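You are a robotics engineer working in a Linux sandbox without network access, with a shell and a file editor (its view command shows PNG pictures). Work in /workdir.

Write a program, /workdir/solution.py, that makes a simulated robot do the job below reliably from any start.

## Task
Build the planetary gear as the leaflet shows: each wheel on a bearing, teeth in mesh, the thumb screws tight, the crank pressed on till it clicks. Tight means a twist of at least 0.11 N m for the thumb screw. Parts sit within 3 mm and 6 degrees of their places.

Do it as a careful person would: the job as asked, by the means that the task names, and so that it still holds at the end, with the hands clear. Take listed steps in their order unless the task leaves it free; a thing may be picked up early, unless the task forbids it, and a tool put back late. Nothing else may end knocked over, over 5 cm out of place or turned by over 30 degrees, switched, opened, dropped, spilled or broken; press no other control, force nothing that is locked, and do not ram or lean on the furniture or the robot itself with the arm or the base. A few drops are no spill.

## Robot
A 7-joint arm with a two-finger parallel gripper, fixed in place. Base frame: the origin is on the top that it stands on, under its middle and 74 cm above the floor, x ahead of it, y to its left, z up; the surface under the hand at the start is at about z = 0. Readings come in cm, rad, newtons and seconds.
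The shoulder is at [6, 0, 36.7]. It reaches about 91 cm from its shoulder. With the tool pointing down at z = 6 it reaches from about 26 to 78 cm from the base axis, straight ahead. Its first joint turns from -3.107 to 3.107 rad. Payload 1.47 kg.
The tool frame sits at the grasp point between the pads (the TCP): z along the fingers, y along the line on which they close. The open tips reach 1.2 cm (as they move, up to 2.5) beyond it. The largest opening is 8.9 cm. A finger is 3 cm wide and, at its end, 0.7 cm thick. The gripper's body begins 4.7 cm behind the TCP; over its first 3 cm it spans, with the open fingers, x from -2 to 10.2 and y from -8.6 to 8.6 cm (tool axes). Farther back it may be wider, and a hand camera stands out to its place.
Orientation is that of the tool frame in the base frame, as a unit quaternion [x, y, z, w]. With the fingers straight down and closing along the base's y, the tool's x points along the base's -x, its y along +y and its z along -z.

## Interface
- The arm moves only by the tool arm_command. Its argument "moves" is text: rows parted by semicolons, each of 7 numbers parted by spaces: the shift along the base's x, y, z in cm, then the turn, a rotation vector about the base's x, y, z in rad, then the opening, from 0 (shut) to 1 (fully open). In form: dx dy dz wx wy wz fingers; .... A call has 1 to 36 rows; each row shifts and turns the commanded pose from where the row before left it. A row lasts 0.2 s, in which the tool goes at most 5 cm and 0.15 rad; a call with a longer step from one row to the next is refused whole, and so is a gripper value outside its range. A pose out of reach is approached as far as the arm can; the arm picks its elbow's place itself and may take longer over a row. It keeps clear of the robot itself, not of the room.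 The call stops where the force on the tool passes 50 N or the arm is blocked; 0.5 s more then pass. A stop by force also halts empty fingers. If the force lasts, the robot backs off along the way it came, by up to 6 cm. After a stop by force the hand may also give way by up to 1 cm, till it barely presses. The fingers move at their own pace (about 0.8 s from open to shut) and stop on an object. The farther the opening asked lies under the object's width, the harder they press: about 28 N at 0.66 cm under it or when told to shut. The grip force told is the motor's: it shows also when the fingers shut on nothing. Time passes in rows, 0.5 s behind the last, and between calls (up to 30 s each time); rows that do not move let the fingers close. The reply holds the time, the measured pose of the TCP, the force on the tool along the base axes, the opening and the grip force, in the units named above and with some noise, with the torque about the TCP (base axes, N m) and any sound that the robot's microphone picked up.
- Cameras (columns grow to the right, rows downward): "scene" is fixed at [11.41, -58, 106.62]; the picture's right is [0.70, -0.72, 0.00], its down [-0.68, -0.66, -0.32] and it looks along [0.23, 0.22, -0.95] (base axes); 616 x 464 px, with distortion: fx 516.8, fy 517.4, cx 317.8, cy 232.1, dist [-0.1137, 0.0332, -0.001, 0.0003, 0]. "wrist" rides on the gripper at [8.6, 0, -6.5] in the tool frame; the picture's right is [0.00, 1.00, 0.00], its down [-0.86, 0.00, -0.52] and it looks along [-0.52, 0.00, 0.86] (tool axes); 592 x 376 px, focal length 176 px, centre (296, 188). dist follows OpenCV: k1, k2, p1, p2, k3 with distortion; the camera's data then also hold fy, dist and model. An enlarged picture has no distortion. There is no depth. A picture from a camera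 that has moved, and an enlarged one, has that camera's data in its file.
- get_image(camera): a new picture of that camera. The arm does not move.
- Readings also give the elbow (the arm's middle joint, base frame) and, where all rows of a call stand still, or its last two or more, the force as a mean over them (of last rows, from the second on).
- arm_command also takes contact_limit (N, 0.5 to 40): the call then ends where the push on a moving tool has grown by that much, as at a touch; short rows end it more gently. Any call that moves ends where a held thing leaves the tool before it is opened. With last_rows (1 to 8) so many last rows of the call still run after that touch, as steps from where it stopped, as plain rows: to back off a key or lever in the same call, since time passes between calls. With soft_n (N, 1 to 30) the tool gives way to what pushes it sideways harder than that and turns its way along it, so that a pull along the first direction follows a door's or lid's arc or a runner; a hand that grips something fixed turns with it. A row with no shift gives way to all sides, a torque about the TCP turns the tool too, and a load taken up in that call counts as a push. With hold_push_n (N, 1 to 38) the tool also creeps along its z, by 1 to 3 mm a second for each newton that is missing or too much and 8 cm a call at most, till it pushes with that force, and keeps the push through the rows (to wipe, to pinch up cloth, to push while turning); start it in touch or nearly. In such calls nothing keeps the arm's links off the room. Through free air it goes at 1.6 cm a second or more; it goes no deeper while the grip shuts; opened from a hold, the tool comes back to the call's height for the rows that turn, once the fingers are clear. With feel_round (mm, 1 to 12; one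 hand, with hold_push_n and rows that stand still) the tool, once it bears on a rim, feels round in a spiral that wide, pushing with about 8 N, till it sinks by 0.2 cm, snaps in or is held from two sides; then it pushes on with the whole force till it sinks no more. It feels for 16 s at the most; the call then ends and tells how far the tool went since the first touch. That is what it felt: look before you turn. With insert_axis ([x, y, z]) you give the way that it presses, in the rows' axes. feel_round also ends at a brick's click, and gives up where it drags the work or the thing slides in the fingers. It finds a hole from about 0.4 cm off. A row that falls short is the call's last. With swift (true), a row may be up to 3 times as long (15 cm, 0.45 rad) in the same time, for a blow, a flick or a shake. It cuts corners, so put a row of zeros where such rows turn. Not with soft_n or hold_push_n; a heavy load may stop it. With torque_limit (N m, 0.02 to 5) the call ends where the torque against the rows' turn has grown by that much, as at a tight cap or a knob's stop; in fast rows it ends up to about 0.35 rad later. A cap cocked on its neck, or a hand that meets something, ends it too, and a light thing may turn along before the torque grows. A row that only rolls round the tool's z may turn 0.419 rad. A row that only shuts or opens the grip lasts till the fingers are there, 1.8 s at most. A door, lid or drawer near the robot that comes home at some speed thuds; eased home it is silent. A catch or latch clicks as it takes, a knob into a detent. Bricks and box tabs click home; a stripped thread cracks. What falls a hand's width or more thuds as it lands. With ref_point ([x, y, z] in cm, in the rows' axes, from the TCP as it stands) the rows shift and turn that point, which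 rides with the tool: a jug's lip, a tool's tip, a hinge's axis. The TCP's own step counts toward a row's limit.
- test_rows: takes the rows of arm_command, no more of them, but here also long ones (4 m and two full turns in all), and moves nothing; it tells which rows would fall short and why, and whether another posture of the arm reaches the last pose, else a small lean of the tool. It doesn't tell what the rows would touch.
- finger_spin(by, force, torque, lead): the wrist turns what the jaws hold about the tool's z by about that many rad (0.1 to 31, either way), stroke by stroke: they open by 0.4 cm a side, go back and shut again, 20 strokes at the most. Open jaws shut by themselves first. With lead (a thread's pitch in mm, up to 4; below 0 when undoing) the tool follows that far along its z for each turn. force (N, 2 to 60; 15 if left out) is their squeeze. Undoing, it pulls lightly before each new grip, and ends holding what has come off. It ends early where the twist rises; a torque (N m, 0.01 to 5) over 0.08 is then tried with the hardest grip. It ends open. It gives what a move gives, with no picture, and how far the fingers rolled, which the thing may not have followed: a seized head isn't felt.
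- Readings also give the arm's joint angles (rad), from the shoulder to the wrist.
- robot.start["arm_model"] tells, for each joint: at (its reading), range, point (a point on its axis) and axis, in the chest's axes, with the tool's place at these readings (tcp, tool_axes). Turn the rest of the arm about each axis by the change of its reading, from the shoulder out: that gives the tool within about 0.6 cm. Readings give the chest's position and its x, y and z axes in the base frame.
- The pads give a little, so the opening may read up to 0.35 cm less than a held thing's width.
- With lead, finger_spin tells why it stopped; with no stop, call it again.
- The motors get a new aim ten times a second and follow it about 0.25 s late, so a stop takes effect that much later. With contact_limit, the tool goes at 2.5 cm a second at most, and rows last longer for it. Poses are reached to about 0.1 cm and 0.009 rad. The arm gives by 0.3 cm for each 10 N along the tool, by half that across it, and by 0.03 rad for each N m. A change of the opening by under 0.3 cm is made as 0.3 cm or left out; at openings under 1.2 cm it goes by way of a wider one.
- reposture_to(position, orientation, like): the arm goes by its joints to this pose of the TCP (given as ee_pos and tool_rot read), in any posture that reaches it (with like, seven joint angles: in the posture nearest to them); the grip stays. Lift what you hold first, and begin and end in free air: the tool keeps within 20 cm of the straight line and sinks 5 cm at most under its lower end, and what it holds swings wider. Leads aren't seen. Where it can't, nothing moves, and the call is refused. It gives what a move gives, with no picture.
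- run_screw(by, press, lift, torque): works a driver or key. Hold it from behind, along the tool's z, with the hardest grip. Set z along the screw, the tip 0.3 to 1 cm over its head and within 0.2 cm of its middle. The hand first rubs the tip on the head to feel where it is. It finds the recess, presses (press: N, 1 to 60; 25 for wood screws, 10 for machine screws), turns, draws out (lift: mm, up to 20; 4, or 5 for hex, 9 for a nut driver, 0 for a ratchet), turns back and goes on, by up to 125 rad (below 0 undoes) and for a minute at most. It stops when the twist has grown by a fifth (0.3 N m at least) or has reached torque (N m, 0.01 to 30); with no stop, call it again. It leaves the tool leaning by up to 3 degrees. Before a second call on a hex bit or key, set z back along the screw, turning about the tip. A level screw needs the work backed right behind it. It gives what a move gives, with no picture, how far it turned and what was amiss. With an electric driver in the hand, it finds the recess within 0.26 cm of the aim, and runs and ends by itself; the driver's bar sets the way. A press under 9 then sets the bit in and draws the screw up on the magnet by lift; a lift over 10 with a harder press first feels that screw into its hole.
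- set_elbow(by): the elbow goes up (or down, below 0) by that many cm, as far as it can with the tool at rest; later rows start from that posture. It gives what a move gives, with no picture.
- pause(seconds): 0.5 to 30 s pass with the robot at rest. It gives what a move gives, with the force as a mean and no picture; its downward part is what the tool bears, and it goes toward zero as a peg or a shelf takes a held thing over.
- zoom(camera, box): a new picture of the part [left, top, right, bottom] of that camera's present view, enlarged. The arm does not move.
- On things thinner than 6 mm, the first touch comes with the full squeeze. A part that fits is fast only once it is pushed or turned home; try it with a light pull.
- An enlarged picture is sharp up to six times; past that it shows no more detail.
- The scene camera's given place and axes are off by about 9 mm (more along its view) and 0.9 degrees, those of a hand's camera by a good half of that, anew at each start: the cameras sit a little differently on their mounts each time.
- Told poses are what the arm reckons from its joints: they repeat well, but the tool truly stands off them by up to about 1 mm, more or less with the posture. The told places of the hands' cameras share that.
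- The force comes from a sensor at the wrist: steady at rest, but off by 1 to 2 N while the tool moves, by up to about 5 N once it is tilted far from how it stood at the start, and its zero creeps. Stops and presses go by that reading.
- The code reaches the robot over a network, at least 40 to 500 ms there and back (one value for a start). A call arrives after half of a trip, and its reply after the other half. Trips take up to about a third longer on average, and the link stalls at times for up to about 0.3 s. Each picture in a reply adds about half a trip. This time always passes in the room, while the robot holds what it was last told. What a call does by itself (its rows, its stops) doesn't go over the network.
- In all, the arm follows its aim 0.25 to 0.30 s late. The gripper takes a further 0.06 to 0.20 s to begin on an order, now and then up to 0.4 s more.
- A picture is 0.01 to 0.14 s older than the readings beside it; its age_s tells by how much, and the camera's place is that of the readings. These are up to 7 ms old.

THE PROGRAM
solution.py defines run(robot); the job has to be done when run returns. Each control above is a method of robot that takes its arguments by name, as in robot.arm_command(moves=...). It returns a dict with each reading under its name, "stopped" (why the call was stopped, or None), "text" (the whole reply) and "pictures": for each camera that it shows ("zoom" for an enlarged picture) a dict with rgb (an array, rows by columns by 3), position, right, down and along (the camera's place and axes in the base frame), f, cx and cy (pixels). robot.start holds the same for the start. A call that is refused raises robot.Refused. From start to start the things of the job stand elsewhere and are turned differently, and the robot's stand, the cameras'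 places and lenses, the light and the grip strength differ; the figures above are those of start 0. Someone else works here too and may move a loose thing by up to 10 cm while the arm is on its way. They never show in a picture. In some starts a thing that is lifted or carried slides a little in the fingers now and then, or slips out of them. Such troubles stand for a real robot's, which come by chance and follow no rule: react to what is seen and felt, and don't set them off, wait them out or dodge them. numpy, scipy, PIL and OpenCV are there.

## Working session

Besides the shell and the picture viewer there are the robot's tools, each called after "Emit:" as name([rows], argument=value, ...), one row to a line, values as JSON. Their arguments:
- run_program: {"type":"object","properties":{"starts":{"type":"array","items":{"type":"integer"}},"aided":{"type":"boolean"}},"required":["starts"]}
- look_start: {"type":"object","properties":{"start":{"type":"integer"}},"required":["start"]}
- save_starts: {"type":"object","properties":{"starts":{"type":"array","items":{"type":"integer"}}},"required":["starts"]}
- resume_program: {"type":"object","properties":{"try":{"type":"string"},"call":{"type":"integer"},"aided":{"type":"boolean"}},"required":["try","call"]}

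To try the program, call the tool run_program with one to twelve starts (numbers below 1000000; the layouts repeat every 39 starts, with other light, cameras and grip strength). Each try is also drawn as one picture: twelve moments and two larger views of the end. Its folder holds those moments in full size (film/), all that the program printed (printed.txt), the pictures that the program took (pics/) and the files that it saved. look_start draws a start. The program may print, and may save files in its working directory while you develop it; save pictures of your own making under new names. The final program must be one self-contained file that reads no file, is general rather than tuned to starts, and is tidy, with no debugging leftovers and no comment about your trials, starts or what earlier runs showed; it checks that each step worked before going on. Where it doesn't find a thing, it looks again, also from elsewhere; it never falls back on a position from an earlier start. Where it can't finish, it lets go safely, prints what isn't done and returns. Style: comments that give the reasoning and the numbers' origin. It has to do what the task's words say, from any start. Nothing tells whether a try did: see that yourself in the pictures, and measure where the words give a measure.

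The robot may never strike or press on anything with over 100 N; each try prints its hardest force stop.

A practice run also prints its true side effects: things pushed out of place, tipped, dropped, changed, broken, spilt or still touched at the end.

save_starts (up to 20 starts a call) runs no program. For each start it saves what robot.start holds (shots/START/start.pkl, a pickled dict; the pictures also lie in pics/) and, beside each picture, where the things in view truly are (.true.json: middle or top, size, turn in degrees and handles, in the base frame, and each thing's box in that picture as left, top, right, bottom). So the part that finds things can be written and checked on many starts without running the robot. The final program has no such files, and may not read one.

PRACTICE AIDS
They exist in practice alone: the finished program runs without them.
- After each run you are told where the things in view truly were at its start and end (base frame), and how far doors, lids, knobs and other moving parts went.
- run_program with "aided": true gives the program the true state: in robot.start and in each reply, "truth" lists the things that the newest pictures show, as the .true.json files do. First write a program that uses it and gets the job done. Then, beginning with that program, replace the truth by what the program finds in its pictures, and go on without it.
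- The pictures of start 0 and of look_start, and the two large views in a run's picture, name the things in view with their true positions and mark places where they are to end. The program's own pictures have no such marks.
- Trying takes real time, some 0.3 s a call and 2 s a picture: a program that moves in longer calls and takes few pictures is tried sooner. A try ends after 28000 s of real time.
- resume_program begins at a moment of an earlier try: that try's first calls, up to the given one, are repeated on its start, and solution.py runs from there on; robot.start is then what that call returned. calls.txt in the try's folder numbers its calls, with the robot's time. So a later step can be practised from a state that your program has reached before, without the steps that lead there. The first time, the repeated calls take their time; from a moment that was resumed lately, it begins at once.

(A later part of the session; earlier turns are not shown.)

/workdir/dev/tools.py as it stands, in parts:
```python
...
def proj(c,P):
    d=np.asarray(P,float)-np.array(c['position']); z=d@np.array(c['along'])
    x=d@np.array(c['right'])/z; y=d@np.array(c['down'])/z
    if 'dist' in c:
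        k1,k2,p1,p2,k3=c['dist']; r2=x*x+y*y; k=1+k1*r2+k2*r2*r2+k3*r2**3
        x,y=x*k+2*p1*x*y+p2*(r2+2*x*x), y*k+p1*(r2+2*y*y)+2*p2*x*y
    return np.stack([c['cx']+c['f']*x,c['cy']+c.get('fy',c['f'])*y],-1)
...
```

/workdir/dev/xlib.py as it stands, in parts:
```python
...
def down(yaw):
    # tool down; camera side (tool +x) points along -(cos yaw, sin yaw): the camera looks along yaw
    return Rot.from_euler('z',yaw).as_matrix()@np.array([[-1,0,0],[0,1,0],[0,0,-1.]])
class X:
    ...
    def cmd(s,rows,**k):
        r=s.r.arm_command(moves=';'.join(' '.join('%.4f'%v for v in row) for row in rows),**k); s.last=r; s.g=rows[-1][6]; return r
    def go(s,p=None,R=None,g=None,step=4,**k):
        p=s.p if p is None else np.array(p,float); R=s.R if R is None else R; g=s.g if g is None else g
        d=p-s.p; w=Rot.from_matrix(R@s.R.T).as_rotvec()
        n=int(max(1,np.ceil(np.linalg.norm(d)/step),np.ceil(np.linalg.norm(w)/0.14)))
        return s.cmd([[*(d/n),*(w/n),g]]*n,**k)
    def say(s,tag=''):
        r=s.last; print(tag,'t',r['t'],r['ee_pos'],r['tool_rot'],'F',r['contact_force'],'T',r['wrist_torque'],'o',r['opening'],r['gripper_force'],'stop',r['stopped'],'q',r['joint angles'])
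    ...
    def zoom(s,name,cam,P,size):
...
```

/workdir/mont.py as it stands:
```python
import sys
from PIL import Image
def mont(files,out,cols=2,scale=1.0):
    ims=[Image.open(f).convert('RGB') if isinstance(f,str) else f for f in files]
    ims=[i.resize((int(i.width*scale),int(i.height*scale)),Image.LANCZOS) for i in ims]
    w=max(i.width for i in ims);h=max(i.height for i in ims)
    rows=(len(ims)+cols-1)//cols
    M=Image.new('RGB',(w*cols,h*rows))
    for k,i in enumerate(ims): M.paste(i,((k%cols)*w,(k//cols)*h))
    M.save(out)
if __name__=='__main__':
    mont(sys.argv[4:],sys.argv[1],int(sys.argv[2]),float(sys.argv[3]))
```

View /workdir/v/a.png

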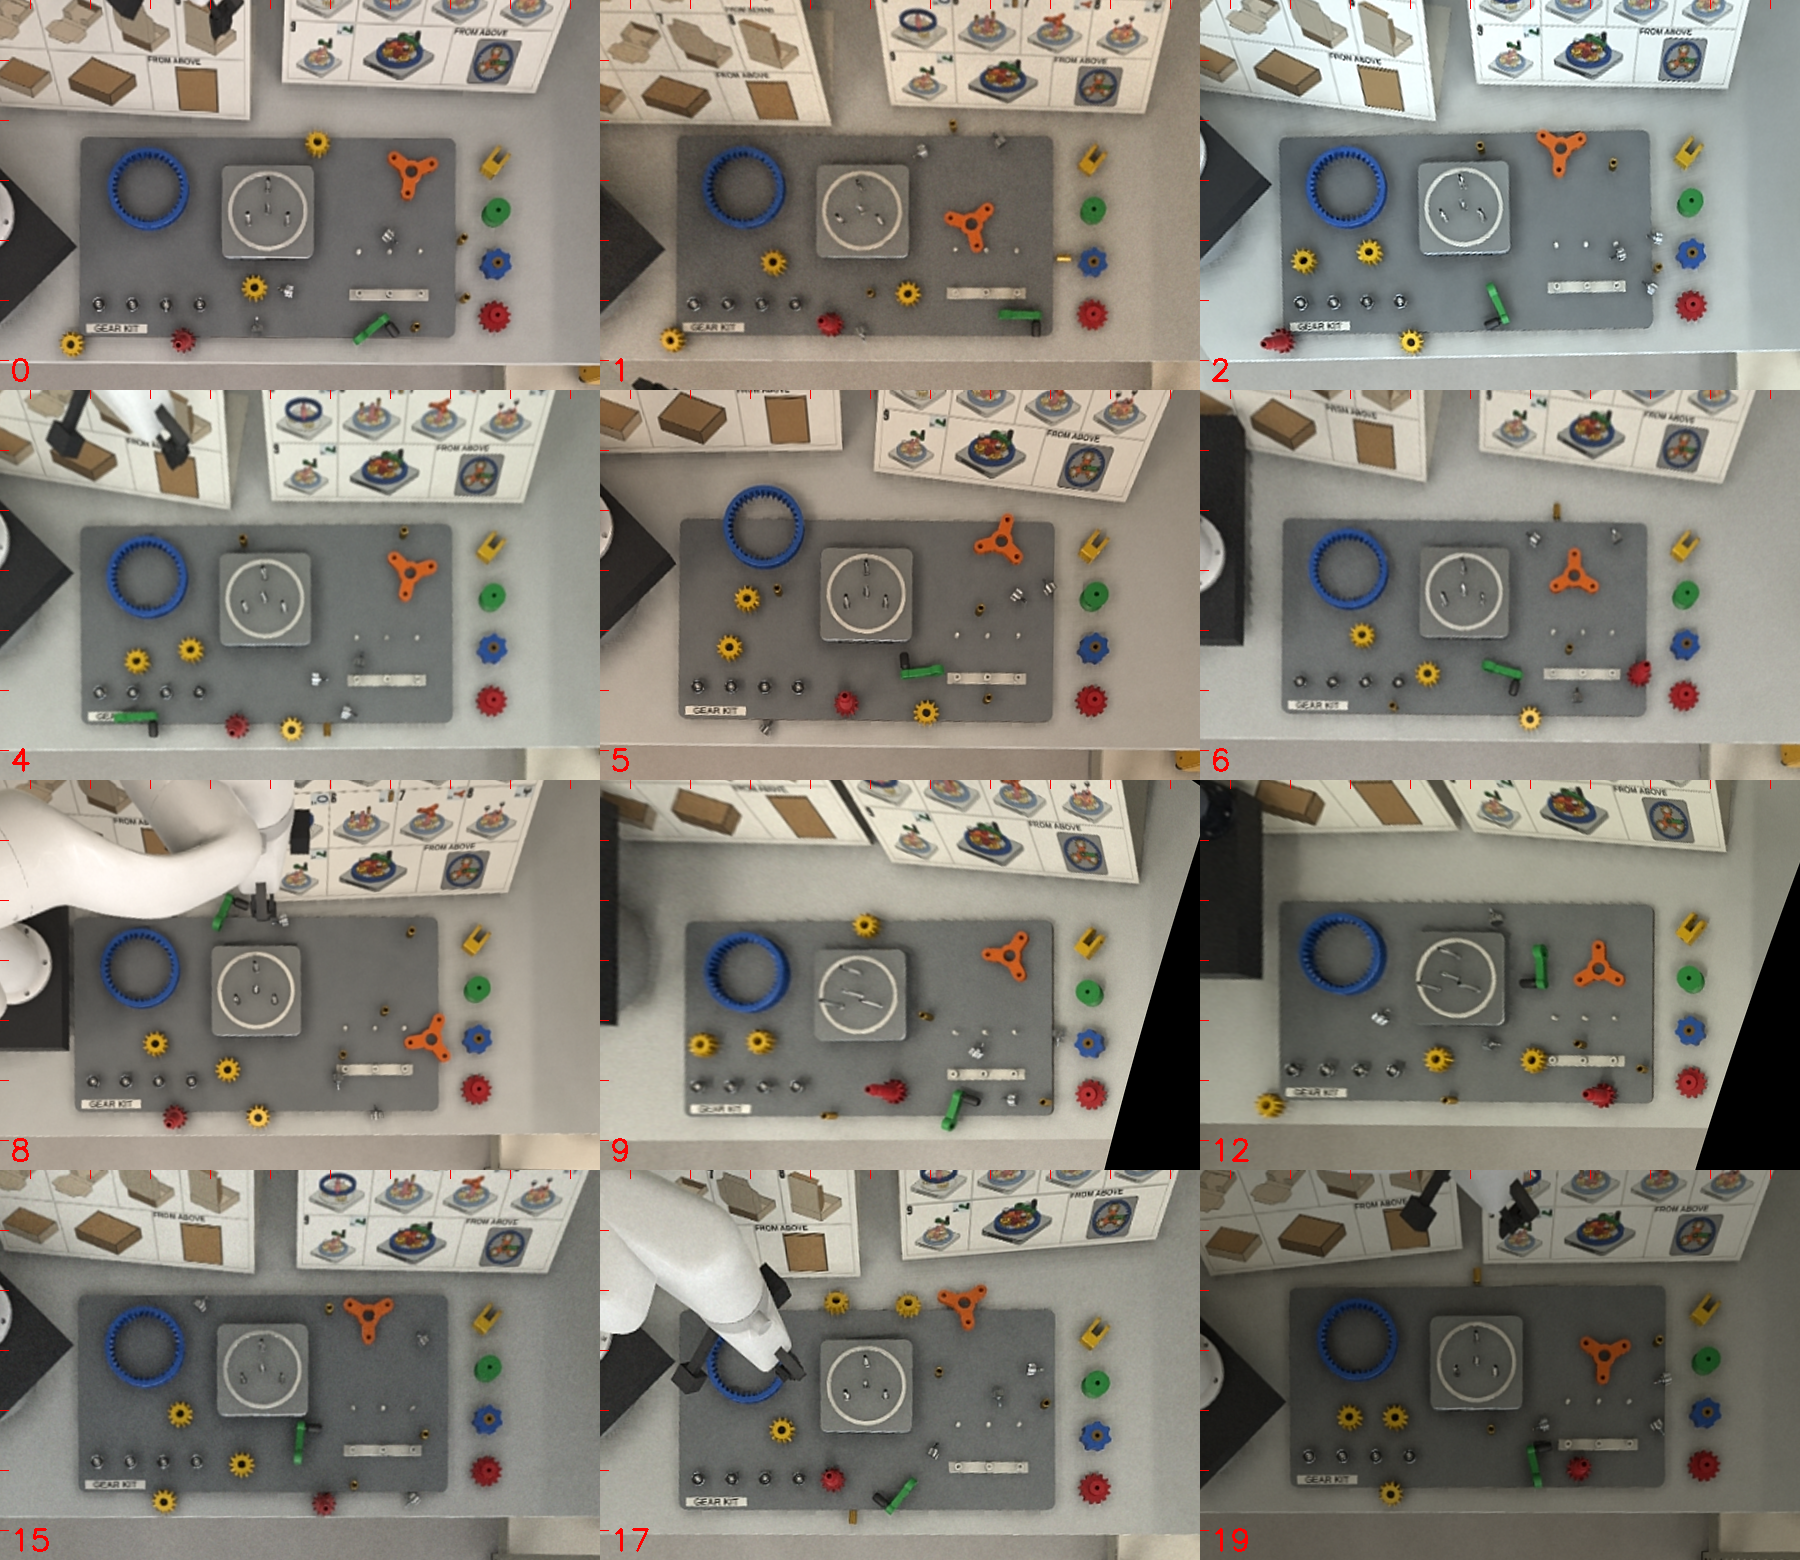

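```bash
cd /workdir; cat > dev/kin.py <<'EOF'
import cv2
def rot(v):
    return cv2.Rodrigues(np.asarray(v,float))[0]
def rotvec(R):
    return Rot.from_matrix(R).as_rotvec()
def wrap(a,period=2*np.pi):
    return (a+period/2)%period-period/2
class Kin:
    def __init__(s,start):
        m=start['arm_model']; c=np.array(start['chest position'])
        s.at=np.array(m['at']); s.range=np.array(m['range']); s.pt=np.array(m['point'])+c; s.ax=np.array(m['axis'],float)
        s.ax/=np.linalg.norm(s.ax,axis=1)[:,None]
        s.p0=np.array(start['ee_pos']); s.R0=Rot.from_quat(start['tool_rot']).as_matrix()
    def fk(s,q):
        R=np.eye(3); t=np.zeros(3); P=np.empty((7,3)); A=np.empty((7,3))
        for i in range(7):
            P[i]=R@s.pt[i]+t; A[i]=R@s.ax[i]
            R=R@rot(s.ax[i]*(q[i]-s.at[i])); t=P[i]-R@s.pt[i]
        return R@s.p0+t,R@s.R0,P,A
    def ik(s,p,R,q3=0.0):
        w=p-24.7*R[:,2]-s.pt[0]; az=np.arctan2(w[1],w[0])
        q=np.array([az-q3*0.7,0.6,q3,1.8,0,0.8,0])
        _,R1,_,_=s.fk(q); D=R1.T@R; q[6]=np.arctan2(D[1,0]-D[0,1],D[0,0]+D[1,1])
        free=[0,1,3,4,5,6]
        for _ in range(60):
            p1,R1,P,A=s.fk(q)
            e=np.r_[p-p1,25*cv2.Rodrigues(R@R1.T)[0].ravel()]
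            if np.linalg.norm(e)<0.02: break
            J=np.r_[np.cross(A,p1-P).T,25*A.T][:,free]
            d=J.T@np.linalg.solve(J@J.T+2*np.eye(6),e)
            q[free]+=d*min(1,0.4/np.abs(d).max())
        else: return None
        q[[4,6]]=wrap(q[[4,6]])
        return q
def repost(x,kin,p,R):
    q=kin.ik(np.array(p,float),R)
    x.last=x.r.reposture_to(position=[float(v) for v in p],orientation=[float(v) for v in Rot.from_matrix(R).as_quat()],like=[float(v) for v in q]); return q
EOF
cat > dev/e2.py <<'EOF'
import time
def run(robot):
    x=X(robot); kin=Kin(robot.start); t0=time.time()
    o=np.array([15.57,-25.75,0]); Rm=rot([0,0,-np.pi/4]); M=lambda u,v,z:o+Rm@[u,v,z]
    B=M(19.5,15,2.5); az=np.arctan2(B[1],B[0]-6)
    x.go(B+[0,0,20])
    k=0
    for rel,tilt,h in [(0,0,12),(1.2,0,11),(2.4,0,12),(-1.2,0,11),(-2.4,0,12),(0,0.5,12),(0,-0.25,13),(0.6,0,18)]:
        R=down(az+np.pi+rel)@rot([0,tilt,0])
        p=B-R@[0,0,h]+R@[-2,0,0]
        q=repost(x,kin,p,R); x.say('v'); print('   ',q.round(3),p.round(2),time.time()-t0)
        x.cmd([[0]*6+[1]]); x.say('  s')
        x.zoom(f'cal{k}','wrist',B+[0,0,0.5],13.5)
        for j,a in enumerate([90,210,330]):
            if k in (0,1,3): x.zoom(f'pin{k}_{j}','wrist',M(19.5+3.6*np.cos(np.radians(a)),15+3.6*np.sin(np.radians(a)),5),4)
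        k+=1
    T={}
    for t in robot.start['truth']: T.setdefault(t['name'],[]).append(t['centre'])
    items=[('bear',T['skate bearing'][2],4),('plan',T['planet gear'][1],6),('sun',T['sun gear'][0],10),('ring',T['ring gear'][0],15),('spac',T['brass spacer'][0],4),('carr',T['carrier bridge'][0],10),('scr',T['thumb screw'][0],4),('scrb',T['thumb screw'][1],4),('crank',M(37.5,-4.5,1.8),9),('rack',M(39.5,1.5,1.5),10)]
    for name,c,size in items:
        c=np.array(c); az=np.arctan2(c[1],c[0]-6)
        for j,(rel,off) in enumerate([(1.9,7.0),(-1.9,-1.0)] if name not in('ring','carr') else [(1.9,7.0),(2.8,0)]):
            R=down(az+np.pi+rel); h=11 if name not in ('sun','ring') else 13
            p=c-R@[off,0,0]; p[2]=h
            x.go(x.p+[0,0,3])
            try: repost(x,kin,p,R)
            except Exception as e: print('fail',name,e); continue
            x.cmd([[0]*6+[1]]); x.say(name)
            x.zoom(f'{name}{j}','wrist',c,size)
    print(time.time()-t0)
EOF
cat dev/xlib.py dev/kin.py dev/e2.py > solution.py
```

```text
(no output)
```

Emit:
run_program(starts=[0], aided=true)

```text
start 0: the program ran to its end; ended at 171 s after 111 calls; force stops 0; side effects: none; picture: runs/004_start0/film.png
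truly, at the start (base frame, cm): skate bearing middle [9.8, -19.9, 1.8], turned -45.0 degrees; skate bearing middle [13.6, -23.8, 1.8], turned -45.0 degrees; skate bearing middle [17.5, -27.7, 1.8], turned -45.0 degrees; skate bearing middle [21.4, -31.6, 1.8], turned -45.0 degrees; planet gear middle [2.0, -21.3, 1.1], turned -123.0 degrees; brass spacer middle [43.7, -59.0, 1.9], turned 160.0 degrees; planet gear middle [29.7, -35.9, 1.5], turned 113.0 degrees; brass spacer middle [53.1, -61.4, 1.1], turned -169.0 degrees; planet gear middle [53.8, -26.3, 1.5], turned 117.0 degrees; brass spacer middle [59.7, -54.2, 1.1], turned -57.0 degrees; sun gear middle [14.9, -34.3, 3.8], turned 48.0 degrees; ring gear middle [28.8, -12.2, 1.6], turned -45.0 degrees; carrier bridge middle [62.3, -40.8, 1.2], turned -114.0 degrees; thumb screw middle [33.0, -39.6, 1.7], turned 35.0 degrees; thumb screw middle [25.7, -40.4, 1.7], turned 138.0 degrees; thumb screw middle [51.4, -45.9, 1.7], turned 2.0 degrees
truly, at the end (base frame, cm): skate bearing middle [9.8, -19.9, 1.8], turned -45.0 degrees; skate bearing middle [13.6, -23.8, 1.8], turned -45.0 degrees; skate bearing middle [17.5, -27.7, 1.8], turned -45.0 degrees; skate bearing middle [21.4, -31.6, 1.8], turned -45.0 degrees; planet gear middle [2.0, -21.3, 1.1], turned -123.0 degrees; brass spacer middle [43.7, -59.0, 1.9], turned 160.0 degrees; planet gear middle [29.7, -35.9, 1.5], turned 113.0 degrees; brass spacer middle [53.1, -61.4, 1.1], turned -169.0 degrees; planet gear middle [53.8, -26.3, 1.5], turned 117.0 degrees; brass spacer middle [59.7, -54.2, 1.1], turned -57.0 degrees; sun gear middle [14.9, -34.3, 3.8], turned 48.0 degrees; ring gear middle [28.8, -12.2, 1.6], turned -45.0 degrees; carrier bridge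 middle [62.3, -40.8, 1.2], turned -114.0 degrees; thumb screw middle [33.0, -39.6, 1.7], turned 35.0 degrees; thumb screw middle [25.7, -40.4, 1.7], turned 138.0 degrees; thumb screw middle [51.4, -45.9, 1.7], turned 2.0 degrees
1, -0.01, 0.01] o 8.87 0.0 stop None q [-1.286, 0.042, -0.058, 2.681, 0.009, 0.419, 1.864]
ring t 86.0 [27.64, -19.13, 12.99] [0.762, 0.647, 0.0, 0.001] F [0.0, -0.2, -0.1] T [0.04, -0.01, 0.0] o 8.87 0.1 stop None q [-0.644, -0.14, -0.087, 2.894, -0.031, 0.386, -2.112]
ring t 89.7 [28.84, -12.21, 13.05] [0.405, 0.914, 0.001, 0.0] F [0.1, -0.1, 0.0] T [0.0, 0.0, 0.0] o 8.87 0.0 stop None q [-0.428, -0.244, -0.077, 2.993, -0.045, 0.393, -2.77]
fail spac 'NoneType' object is not iterable
spac t 98.8 [42.71, -59.28, 10.96] [-0.121, 0.993, 0.003, 0.001] F [0.3, -0.1, 0.0] T [0.01, 0.03, 0.0] o 8.87 0.0 stop None q [-0.991, 1.098, -0.049, 0.976, 0.054, 1.073, 1.859]
carr t 107.6 [60.21, -47.48, 10.97] [0.805, 0.593, -0.002, 0.0] F [0.0, -0.1, -0.2] T [0.02, -0.01, 0.0] o 8.87 0.0 stop None q [-0.73, 1.288, 0.035, 0.623, -0.038, 1.23, -1.977]
carr t 112.3 [62.27, -40.77, 10.93] [0.467, 0.884, -0.002, 0.001] F [-0.1, -0.2, -0.2] T [0.03, -0.02, 0.0] o 8.87 0.1 stop None q [-0.63, 1.077, 0.009, 1.016, -0.012, 1.047, -2.789]
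scr t 117.3 [28.86, -45.21, 11.04] [0.895, 0.447, -0.001, -0.002] F [0.0, -0.2, 0.0] T [0.04, 0.0, 0.0] o 8.87 0.1 stop None q [-1.1, 0.476, -0.002, 2.094, 0.0, 0.576, -2.028]
scr t 124.5 [32.04, -39.9, 11.0] [-0.135, 0.991, 0.0, 0.002] F [-0.2, -0.1, 0.1] T [0.01, -0.04, -0.01] o 8.87 0.1 stop None q [-0.935, 0.403, -0.058, 2.22, 0.052, 0.517, 1.84]
scrb t 132.1 [20.8, -45.35, 11.0] [0.924, 0.383, 0.001, 0.0] F [-0.1, -0.3, 0.1] T [0.04, -0.02, -0.01] o 8.87 0.2 stop None q [-1.251, 0.405, -0.005, 2.217, 0.007, 0.52, -2.047]
scrb t 139.4 [24.71, -40.58, 11.01] [-0.064, 0.998, -0.001, 0.002] F [-0.1, -0.2, 0.1] T [0.03, -0.03, 0.0] o 8.87 0.1 stop None q [-1.122, 0.333, -0.016, 2.337, 0.017, 0.468, 1.862]
crank t 146.7 [34.43, -60.81, 10.98] [0.908, 0.419, -0.001, 0.0] F [-0.3, -0.2, 0.0] T [0.04, -0.04, 0.0] o 8.87 0.1 stop None q [-1.141, 0.965, 0.012, 1.218, -0.016, 0.958, -1.991]
crank t 155.6 [37.92, -55.61, 11.02] [-0.103, 0.995, 0.0, 0.0] F [-0.1, -0.1, -0.1] T [0.02, -0.01, -0.01] o 8.87 0.0 stop None q [-1.016, 0.85, -0.047, 1.429, 0.047, 0.862, 1.859]
rack t 163.0 [40.52, -58.36, 11.03] [0.886, 0.463, -0.002, 0.001] F [0.0, -0.2, -0.1] T [0.03, -0.01, -0.01] o 8.87 0.1 stop None q [-1.045, 0.993, 0.014, 1.168, -0.017, 0.979, -1.991]
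rack t 170.3 [43.61, -52.93, 11.05] [-0.152, 0.988, -0.002, -0.002] F [-0.1, -0.3, 0.1] T [0.05, -0.02, -0.01] o 8.87 0.1 stop None q [-0.915, 0.878, -0.052, 1.381, 0.047, 0.883, 1.859]
209.79565000534058
```

```bash
cd /workdir; R=runs/004_start0; head -24 $R/printed.txt | sed -e 's/F \[.*stop None//' ; python3 mont.py v/a.png 3 1 $R/cal{0,1,5}.png $R/pin0_0.png $R/bear{0,1}.png $R/plan{0,1}.png $R/sun0.png $R/sun1.png $R/ring{0,1}.png;  python3 mont.py v/b.png 3 1 $R/spac1.png $R/carr{0,1}.png $R/scr{0,1}.png $R/scrb{0,1}.png $R/crank{0,1}.png $R/rack{0,1}.png
```

```text
v t 4.5 [38.43, -27.6, 14.47] [0.939, -0.345, -0.001, 0.001]  q [-0.696, 0.19, -0.009, 2.409, -0.002, 0.546, 0.002]
    [-7.04e-01  1.89e-01  0.00e+00  2.41e+00 -1.00e-03  5.41e-01  2.00e-03] [ 38.44 -27.64  14.5 ] 5.323819637298584
  s t 5.4 [38.43, -27.61, 14.46] [0.939, -0.345, -0.002, 0.0]  q [-0.698, 0.19, -0.007, 2.407, -0.002, 0.546, 0.002]
v t 9.1 [38.18, -29.85, 13.5] [0.969, 0.245, -0.001, 0.0]  q [-0.791, 0.248, 0.042, 2.363, -0.023, 0.531, -1.225]
    [-7.470e-01  2.490e-01  0.000e+00  2.364e+00  2.000e-03  5.280e-01
 -1.244e+00] [ 38.2  -29.88  13.5 ] 12.996681690216064
  s t 10.0 [38.19, -29.86, 13.5] [0.97, 0.244, -0.001, 0.0]  q [-0.789, 0.25, 0.042, 2.361, -0.023, 0.531, -1.223]
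v t 13.7 [40.2, -30.91, 14.49] [0.661, 0.75, -0.001, 0.001]  q [-0.735, 0.278, -0.002, 2.278, 0.0, 0.585, -2.431]
    [-7.350e-01  2.780e-01  0.000e+00  2.278e+00  2.000e-03  5.850e-01
 -2.432e+00] [ 40.21 -30.92  14.5 ] 19.894471168518066
  s t 14.5 [40.21, -30.92, 14.48] [0.662, 0.75, -0.001, 0.001]  q [-0.735, 0.278, -0.002, 2.278, 0.0, 0.585, -2.429]
v t 19.9 [40.6, -27.06, 13.44] [-0.579, 0.816, 0.0, 0.002]  q [-0.637, 0.25, -0.026, 2.363, 0.019, 0.527, 1.227]
    [-6.620e-01  2.500e-01  0.000e+00  2.361e+00 -2.000e-03  5.300e-01
  1.244e+00] [ 40.62 -27.04  13.5 ] 26.07317614555359
  s t 20.7 [40.6, -27.06, 13.45] [-0.579, 0.815, 0.0, 0.002]  q [-0.637, 0.25, -0.026, 2.363, 0.019, 0.527, 1.227]
v t 24.4 [41.97, -28.91, 14.51] [-0.017, 1.0, -0.001, 0.002]  q [-0.663, 0.278, -0.014, 2.278, 0.009, 0.583, 2.423]
    [-0.676  0.279  0.     2.276 -0.     0.587  2.429] [ 41.96 -28.86  14.5 ] 33.98390078544617
  s t 25.2 [41.97, -28.9, 14.53] [-0.018, 1.0, -0.001, 0.002]  q [-0.663, 0.278, -0.014, 2.279, 0.009, 0.583, 2.421]
v t 29.2 [34.29, -24.04, 12.04] [0.909, -0.335, 0.231, 0.084]  q [-0.682, 0.201, -0.031, 2.943, -0.024, -0.501, 0.019]
    [-7.020e-01  2.030e-01  0.000e+00  2.945e+00  6.000e-03 -5.060e-01
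 -2.000e-03] [ 34.25 -24.06  12.07] 40.451380014419556
  s t 30.1 [34.29, -24.08, 12.09] [0.909, -0.336, 0.232, 0.084]  q [-0.682, 0.199, -0.033, 2.943, -0.026, -0.499, 0.021]
v t 33.0 [40.93, -29.73, 15.55] [0.931, -0.343, -0.117, -0.044]  q [-0.723, 0.391, 0.017, 2.023, -0.005, 0.976, 0.003]
    [-7.040e-01  3.910e-01  0.000e+00  2.023e+00 -0.000e+00  9.760e-01
```

View /workdir/v/a.png

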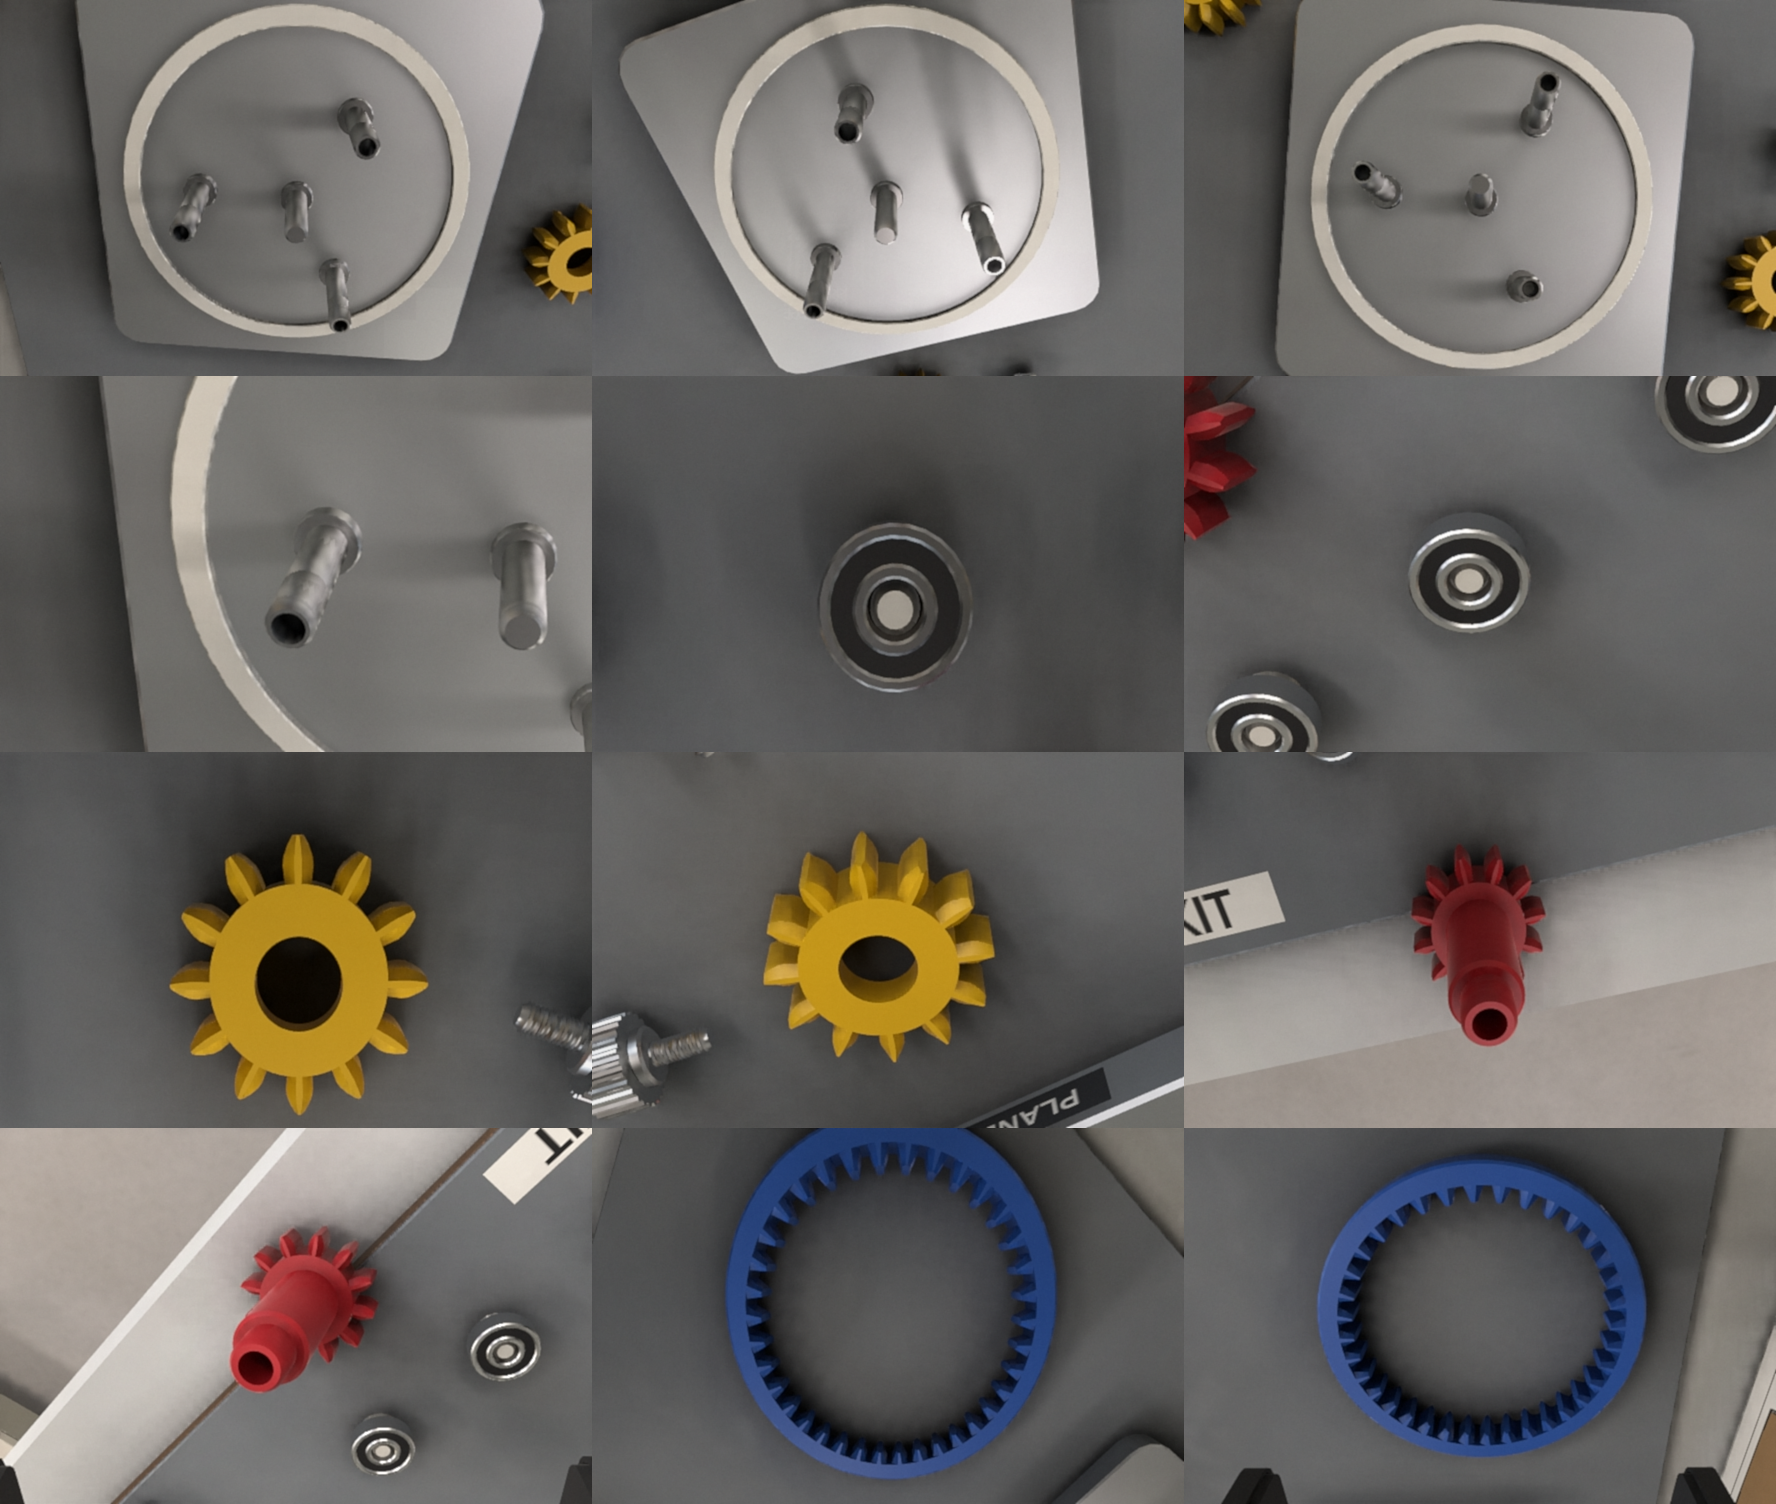

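View /workdir/v/b.png

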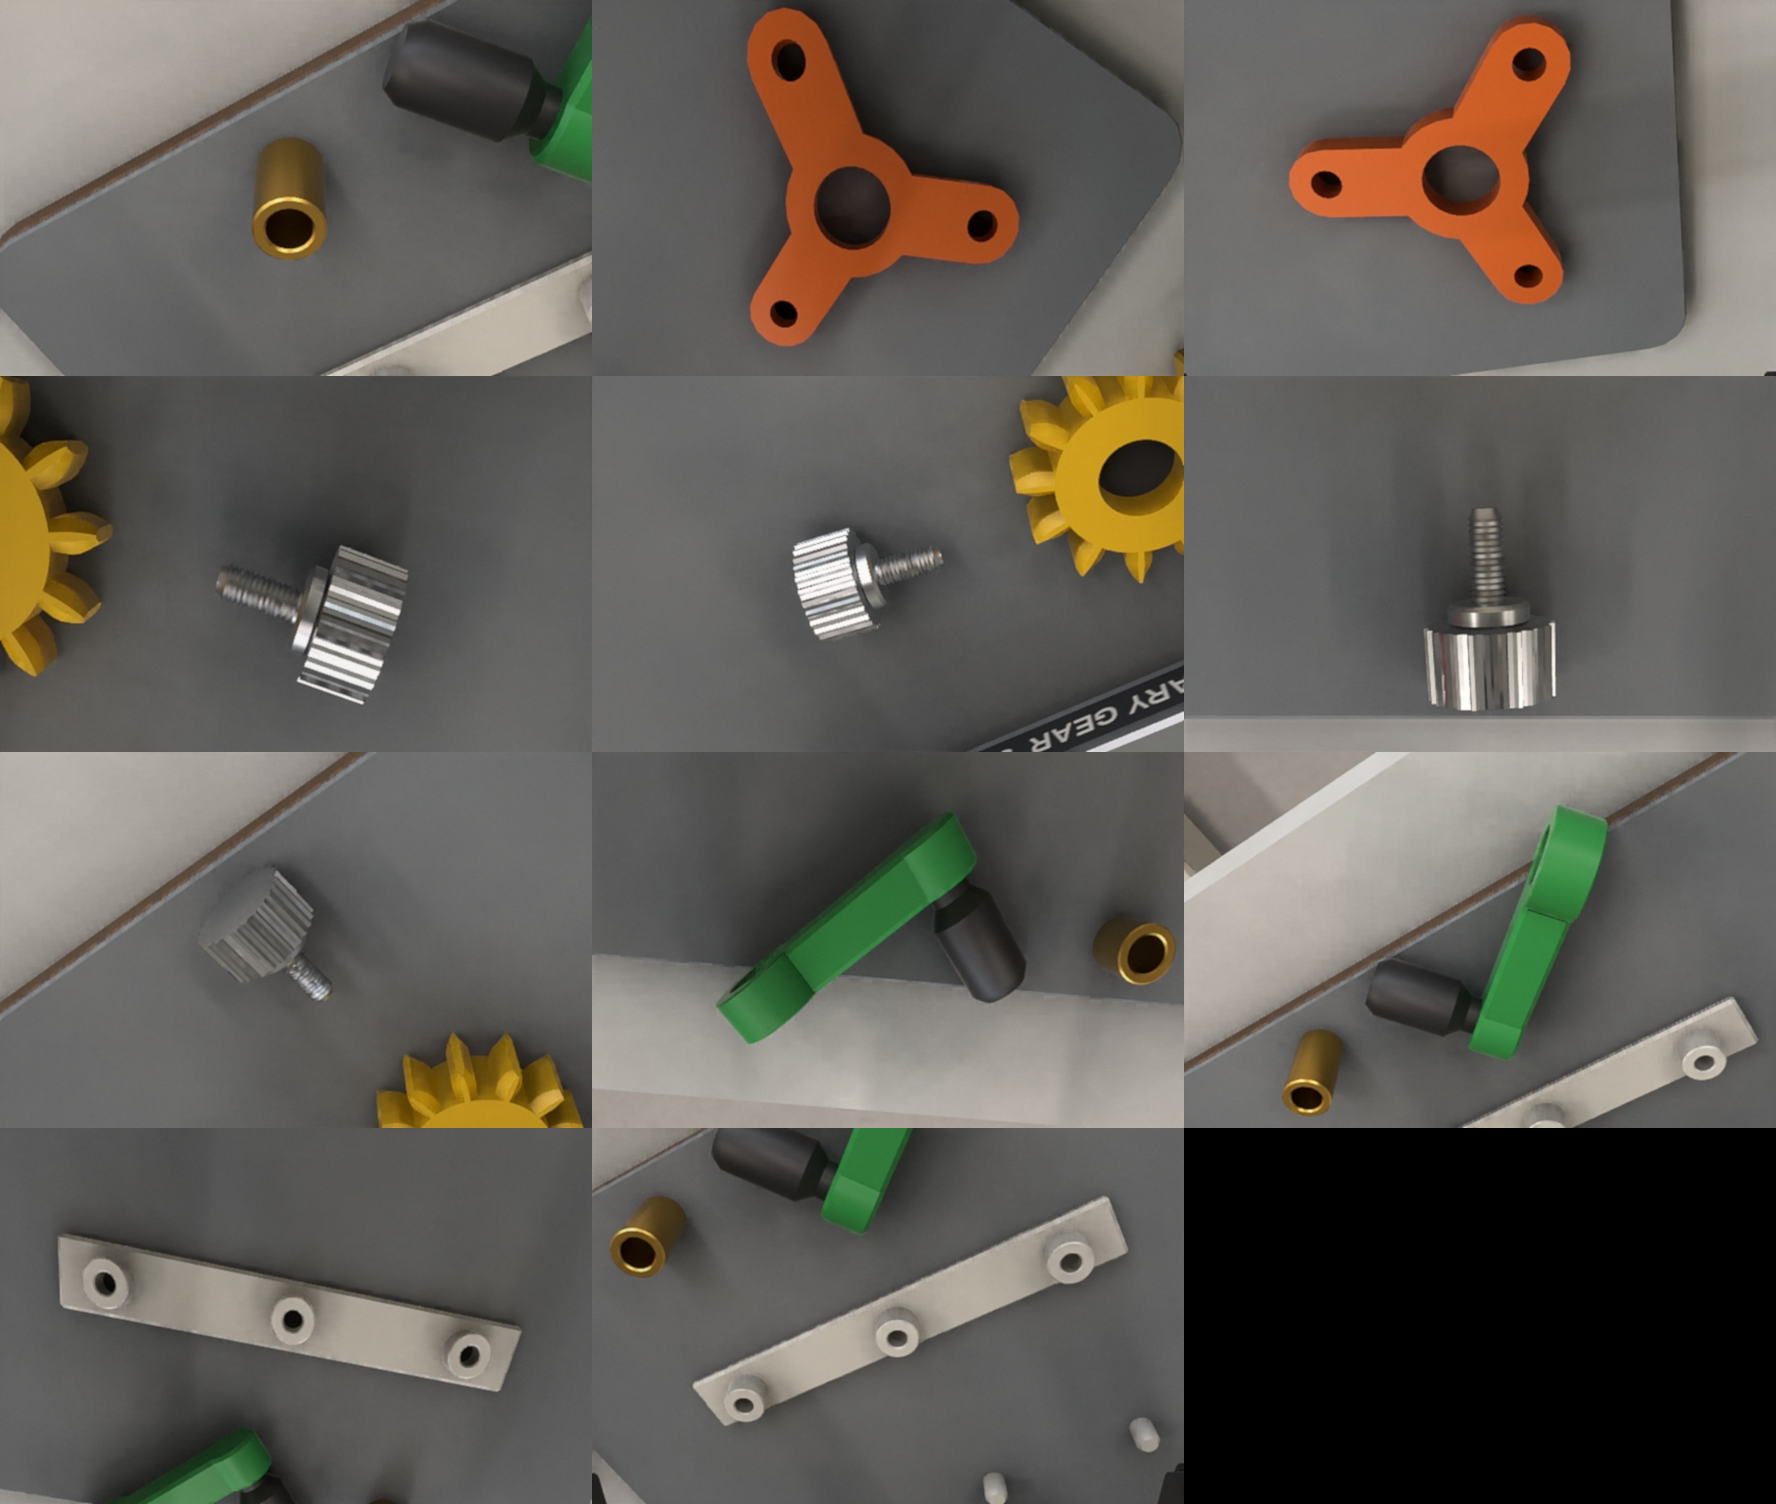

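```bash
cd /workdir; cat >> dev/tools.py <<'EOF'
from scipy.optimize import least_squares
def rot(v): return cv2.Rodrigues(np.asarray(v,float))[0]
def load(path,dx=None):
    c=pickle.load(open(path,'rb'))
    return corr(c,dx) if dx is not None else c
def corr(c,dx):
    c=dict(c); A=np.stack([c['right'],c['down'],c['along']],1)
    c['position']=np.array(c['position'])+A@dx[:3]; A=A@rot(dx[3:6]); c['right'],c['down'],c['along']=A.T
    return c
def circ(c,r,n=90):
    a=np.arange(n)*2*np.pi/n; return np.array(c)+r*np.stack([np.cos(a),np.sin(a),0*a],1)
def edges(img,uv,n,reach,pol):
    s=np.arange(-reach-1.5,reach+1.6,0.5); m=(uv[:,None]+s[None,:,None]*n[:,None]-0.5).astype(np.float32)
    p=cv2.remap(img,m[...,0],m[...,1],cv2.INTER_LINEAR,borderMode=cv2.BORDER_REPLICATE)
    g=p[:,4:]-p[:,:-4]; s=s[2:-2]; g=g*pol if pol else abs(g)
    i=np.argmax(g[:,1:-1]*np.exp(-0.5*(s[1:-1]/reach)**2),1)+1; k=np.arange(len(i))
    a,b,c=g[k,i-1],g[k,i],g[k,i+1]; d=np.clip(0.5*(a-c)/np.minimum(a-2*b+c,-1e-6),-1,1)
    return s[i]+0.5*d,b
def normals(uv):
    t=np.roll(uv,-1,0)-np.roll(uv,1,0); n=np.stack([t[:,1],-t[:,0]],1); n/=np.linalg.norm(n,axis=1)[:,None]
    return n*np.sign(np.sum(n*(uv-uv.mean(0))))
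def gray(c): return cv2.GaussianBlur(c['rgb'].astype(np.float32).mean(2),(0,0),0.7)
def draw(c,curves,s=2):
    im=cv2.resize(c['rgb'],None,fx=s,fy=s,interpolation=cv2.INTER_CUBIC)
    for P in curves:
        for u in proj(c,P)*s-0.5: cv2.circle(im,(int(round(u[0])),int(round(u[1]))),0,(255,0,255),-1)
    return im
EOF
python3 - <<'EOF'
import sys; sys.path.insert(0,'dev'); from tools import *
for s in range(6):
    d=pickle.load(open(f'shots/{s}/start.pkl','rb')); c=d['pictures']['wrist']; R=np.array(d['arm_model']['tool_axes']).T
    print((R.T@(c['position']-np.array(d['ee_pos']))).round(2),(R.T@c['along']).round(4),(R.T@c['right']).round(4))
V=[load(f'runs/004_start0/cal{k}.pkl') for k in range(8)]
for c in V: print(c['f'],c['cx'],c['cy'],c['age_s'],(c['R'].T@(c['position']-c['ee'])).round(2))
# hand-picked hole centres for a start
obs={0:[(183,233),(367,146),(341,325)],1:[(814-592,311),(847-592,131),(994-592,265)],5:[(1362-1184,172),(1549-1184,82),(1529-1184,288)]}
def pins(x): 
    a=x[9]+np.radians([90,210,330]); return np.stack([x[6]+3.6*np.cos(a),x[7]+3.6*np.sin(a),x[8]+0*a],1)
import itertools
x0=np.r_[np.zeros(6),40,-29,6,-np.pi/4]
for k in obs: print(k,proj(V[k],pins(x0)).round())
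EOF
```

```text
[ 8.63  0.09 -6.42] [-0.5179  0.001   0.8554] [ 1.3e-03  1.0e+00 -4.0e-04]
[ 8.7  -0.07 -6.42] [-5.172e-01  8.000e-04  8.558e-01] [-0.0011  1.     -0.0016]
[ 8.63  0.1  -6.43] [-5.166e-01  3.000e-04  8.563e-01] [ 2.e-04  1.e+00 -3.e-04]
[ 8.56  0.04 -6.44] [-5.173e-01 -1.000e-04  8.558e-01] [1.1e-03 1.0e+00 7.0e-04]
[ 8.68  0.05 -6.45] [-5.176e-01 -5.000e-04  8.556e-01] [-4.e-04  1.e+00  4.e-04]
[ 8.63 -0.1  -6.43] [-5.174e-01  8.000e-04  8.559e-01] [-9.0e-04  1.0e+00 -1.4e-03]
521.4 297.5 293.1 0.037 [ 8.59 -0.06 -6.44]
498.8 297.4 278.6 0.053 [ 8.7  -0.08 -6.46]
521.4 297.5 293.1 0.043 [ 8.7   0.01 -6.45]
497.8 297.4 277.1 0.043 [ 8.55  0.   -6.44]
521.4 294.5 293.1 0.033 [ 8.59  0.07 -6.45]
521.2 296.0 299.0 0.045 [ 8.56 -0.06 -6.48]
547.2 296.0 304.5 0.035 [ 8.58 -0.06 -6.44]
668.3 299.8 379.6 0.021 [ 8.63 -0.1  -6.43]
0 [[183. 214.]
 [345. 311.]
 [374. 125.]]
1 [[265. 117.]
 [229. 302.]
 [413. 255.]]
5 [[181. 163.]
 [351. 280.]
 [369.  72.]]
```

```bash
cd /workdir; python3 - <<'EOF'
import sys,glob; sys.path.insert(0,'dev'); from tools import *
np.set_printoptions(suppress=True,linewidth=150)
V=[(f,load(f)) for f in sorted(glob.glob('runs/004_start0/*.pkl')) if 'pin' not in f]
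a=np.arctan2(0.5175,0.8557)
M=np.array([[0,1,0],[-np.cos(a),0,-np.sin(a)],[-np.sin(a),0,np.cos(a)]]).T
for f,c in V:
    A=np.stack([c['right'],c['down'],c['along']],1); R=A@M.T
    print(f[16:],c['ee'],(R.T@(c['position']-c['ee'])).round(2),(c['position']-c['ee']-R@[8.63,0,-6.44]).round(2),Rot.from_matrix(R@c['R'].T).as_rotvec().round(4))
EOF
```

```text
bear0.pkl [ 12.25 -32.35  10.99] [ 8.7  -0.05 -6.45] [0.02 0.08 0.01] [ 0.001  -0.0006  0.0011]
bear1.pkl [ 16.5  -27.75  10.98] [ 8.61  0.1  -6.46] [0.01 0.1  0.02] [ 0.0004 -0.0002  0.0017]
cal0.pkl [ 38.43 -27.61  14.46] [ 8.6  -0.06 -6.43] [ 0.01  0.07 -0.01] [-0.0009 -0.0014  0.0008]
cal1.pkl [ 38.19 -29.86  13.5 ] [ 8.71 -0.06 -6.44] [ 0.05  0.09 -0.  ] [ 0.0002 -0.0022  0.002 ]
cal2.pkl [ 40.21 -30.92  14.48] [ 8.71  0.02 -6.43] [ 0.01  0.09 -0.01] [ 0.0027 -0.001  -0.0004]
cal3.pkl [ 40.6  -27.06  13.45] [ 8.55  0.01 -6.44] [ 0.02  0.07 -0.  ] [-0.0007 -0.0012  0.0015]
cal4.pkl [ 41.97 -28.9   14.53] [ 8.59  0.1  -6.45] [0.04 0.1  0.01] [0.0012 0.0002 0.0026]
cal5.pkl [ 34.29 -24.08  12.09] [ 8.57 -0.06 -6.48] [-0.02  0.1   0.01] [ 0.0005 -0.0009  0.0022]
cal6.pkl [ 40.94 -29.73  15.55] [ 8.6  -0.05 -6.42] [ 0.    0.06 -0.02] [-0.0008 -0.0029  0.0014]
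cal7.pkl [ 37.98 -28.75  20.47] [ 8.64 -0.1  -6.42] [ 0.02  0.1  -0.02] [ 0.0003 -0.0012  0.0005]
carr0.pkl [ 60.21 -47.48  10.97] [ 8.74  0.01 -6.44] [ 0.04  0.1  -0.  ] [ 0.0007 -0.0019  0.0018]
carr1.pkl [ 62.27 -40.77  10.93] [ 8.68  0.11 -6.43] [ 0.06  0.1  -0.01] [ 0.0015 -0.      0.0005]
crank0.pkl [ 34.43 -60.81  10.98] [ 8.7  -0.02 -6.44] [ 0.03  0.07 -0.  ] [ 0.0009 -0.0008  0.0023]
crank1.pkl [ 37.92 -55.61  11.02] [ 8.62  0.1  -6.46] [-0.01  0.1   0.02] [ 0.001  -0.0012  0.001 ]
plan0.pkl [ 25.44 -41.4   11.05] [ 8.7  -0.03 -6.42] [ 0.02  0.07 -0.02] [ 0.0009 -0.0015  0.0011]
plan1.pkl [ 28.71 -36.11  11.03] [ 8.61  0.1  -6.43] [-0.    0.1  -0.01] [ 0.0008 -0.0005  0.0012]
rack0.pkl [ 40.52 -58.36  11.03] [ 8.69 -0.04 -6.43] [-0.    0.08 -0.01] [ 0.0022 -0.002   0.0016]
rack1.pkl [ 43.61 -52.93  11.05] [ 8.59  0.11 -6.43] [ 0.    0.11 -0.01] [ 0.001  -0.0012  0.0014]
ring0.pkl [ 27.64 -19.13  12.99] [ 8.71  0.01 -6.43] [ 0.03  0.08 -0.01] [ 0.0014 -0.0015  0.0019]
ring1.pkl [ 28.84 -12.21  13.05] [ 8.68  0.09 -6.42] [ 0.03  0.1  -0.02] [ 0.     -0.0007  0.0013]
scr0.pkl [ 28.86 -45.21  11.04] [ 8.71 -0.05 -6.42] [ 0.01  0.09 -0.02] [ 0.0004 -0.0015  0.0014]
scr1.pkl [ 32.04 -39.9   11.  ] [ 8.61  0.11 -6.43] [-0.01  0.11 -0.01] [0.0004 0.0002 0.0006]
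scrb0.pkl [ 20.8  -45.35  11.  ] [ 8.68 -0.04 -6.43] [ 0.01  0.07 -0.01] [ 0.0001 -0.0007  0.0007]
scrb1.pkl [ 24.71 -40.58  11.01] [ 8.59  0.13 -6.42] [ 0.02  0.13 -0.02] [0.0008 0.0005 0.0007]
spac1.pkl [ 42.71 -59.28  10.96] [ 8.6   0.09 -6.47] [0.01 0.09 0.03] [-0.0009 -0.0002  0.0021]
sun0.pkl [  9.09 -38.15  13.03] [ 8.69 -0.05 -6.41] [ 0.02  0.07 -0.03] [ 0.0015 -0.0008  0.001 ]
sun1.pkl [ 13.89 -34.19  12.97] [ 8.59  0.08 -6.44] [ 0.04  0.08 -0.  ] [ 0.0004 -0.0001  0.0016]
```

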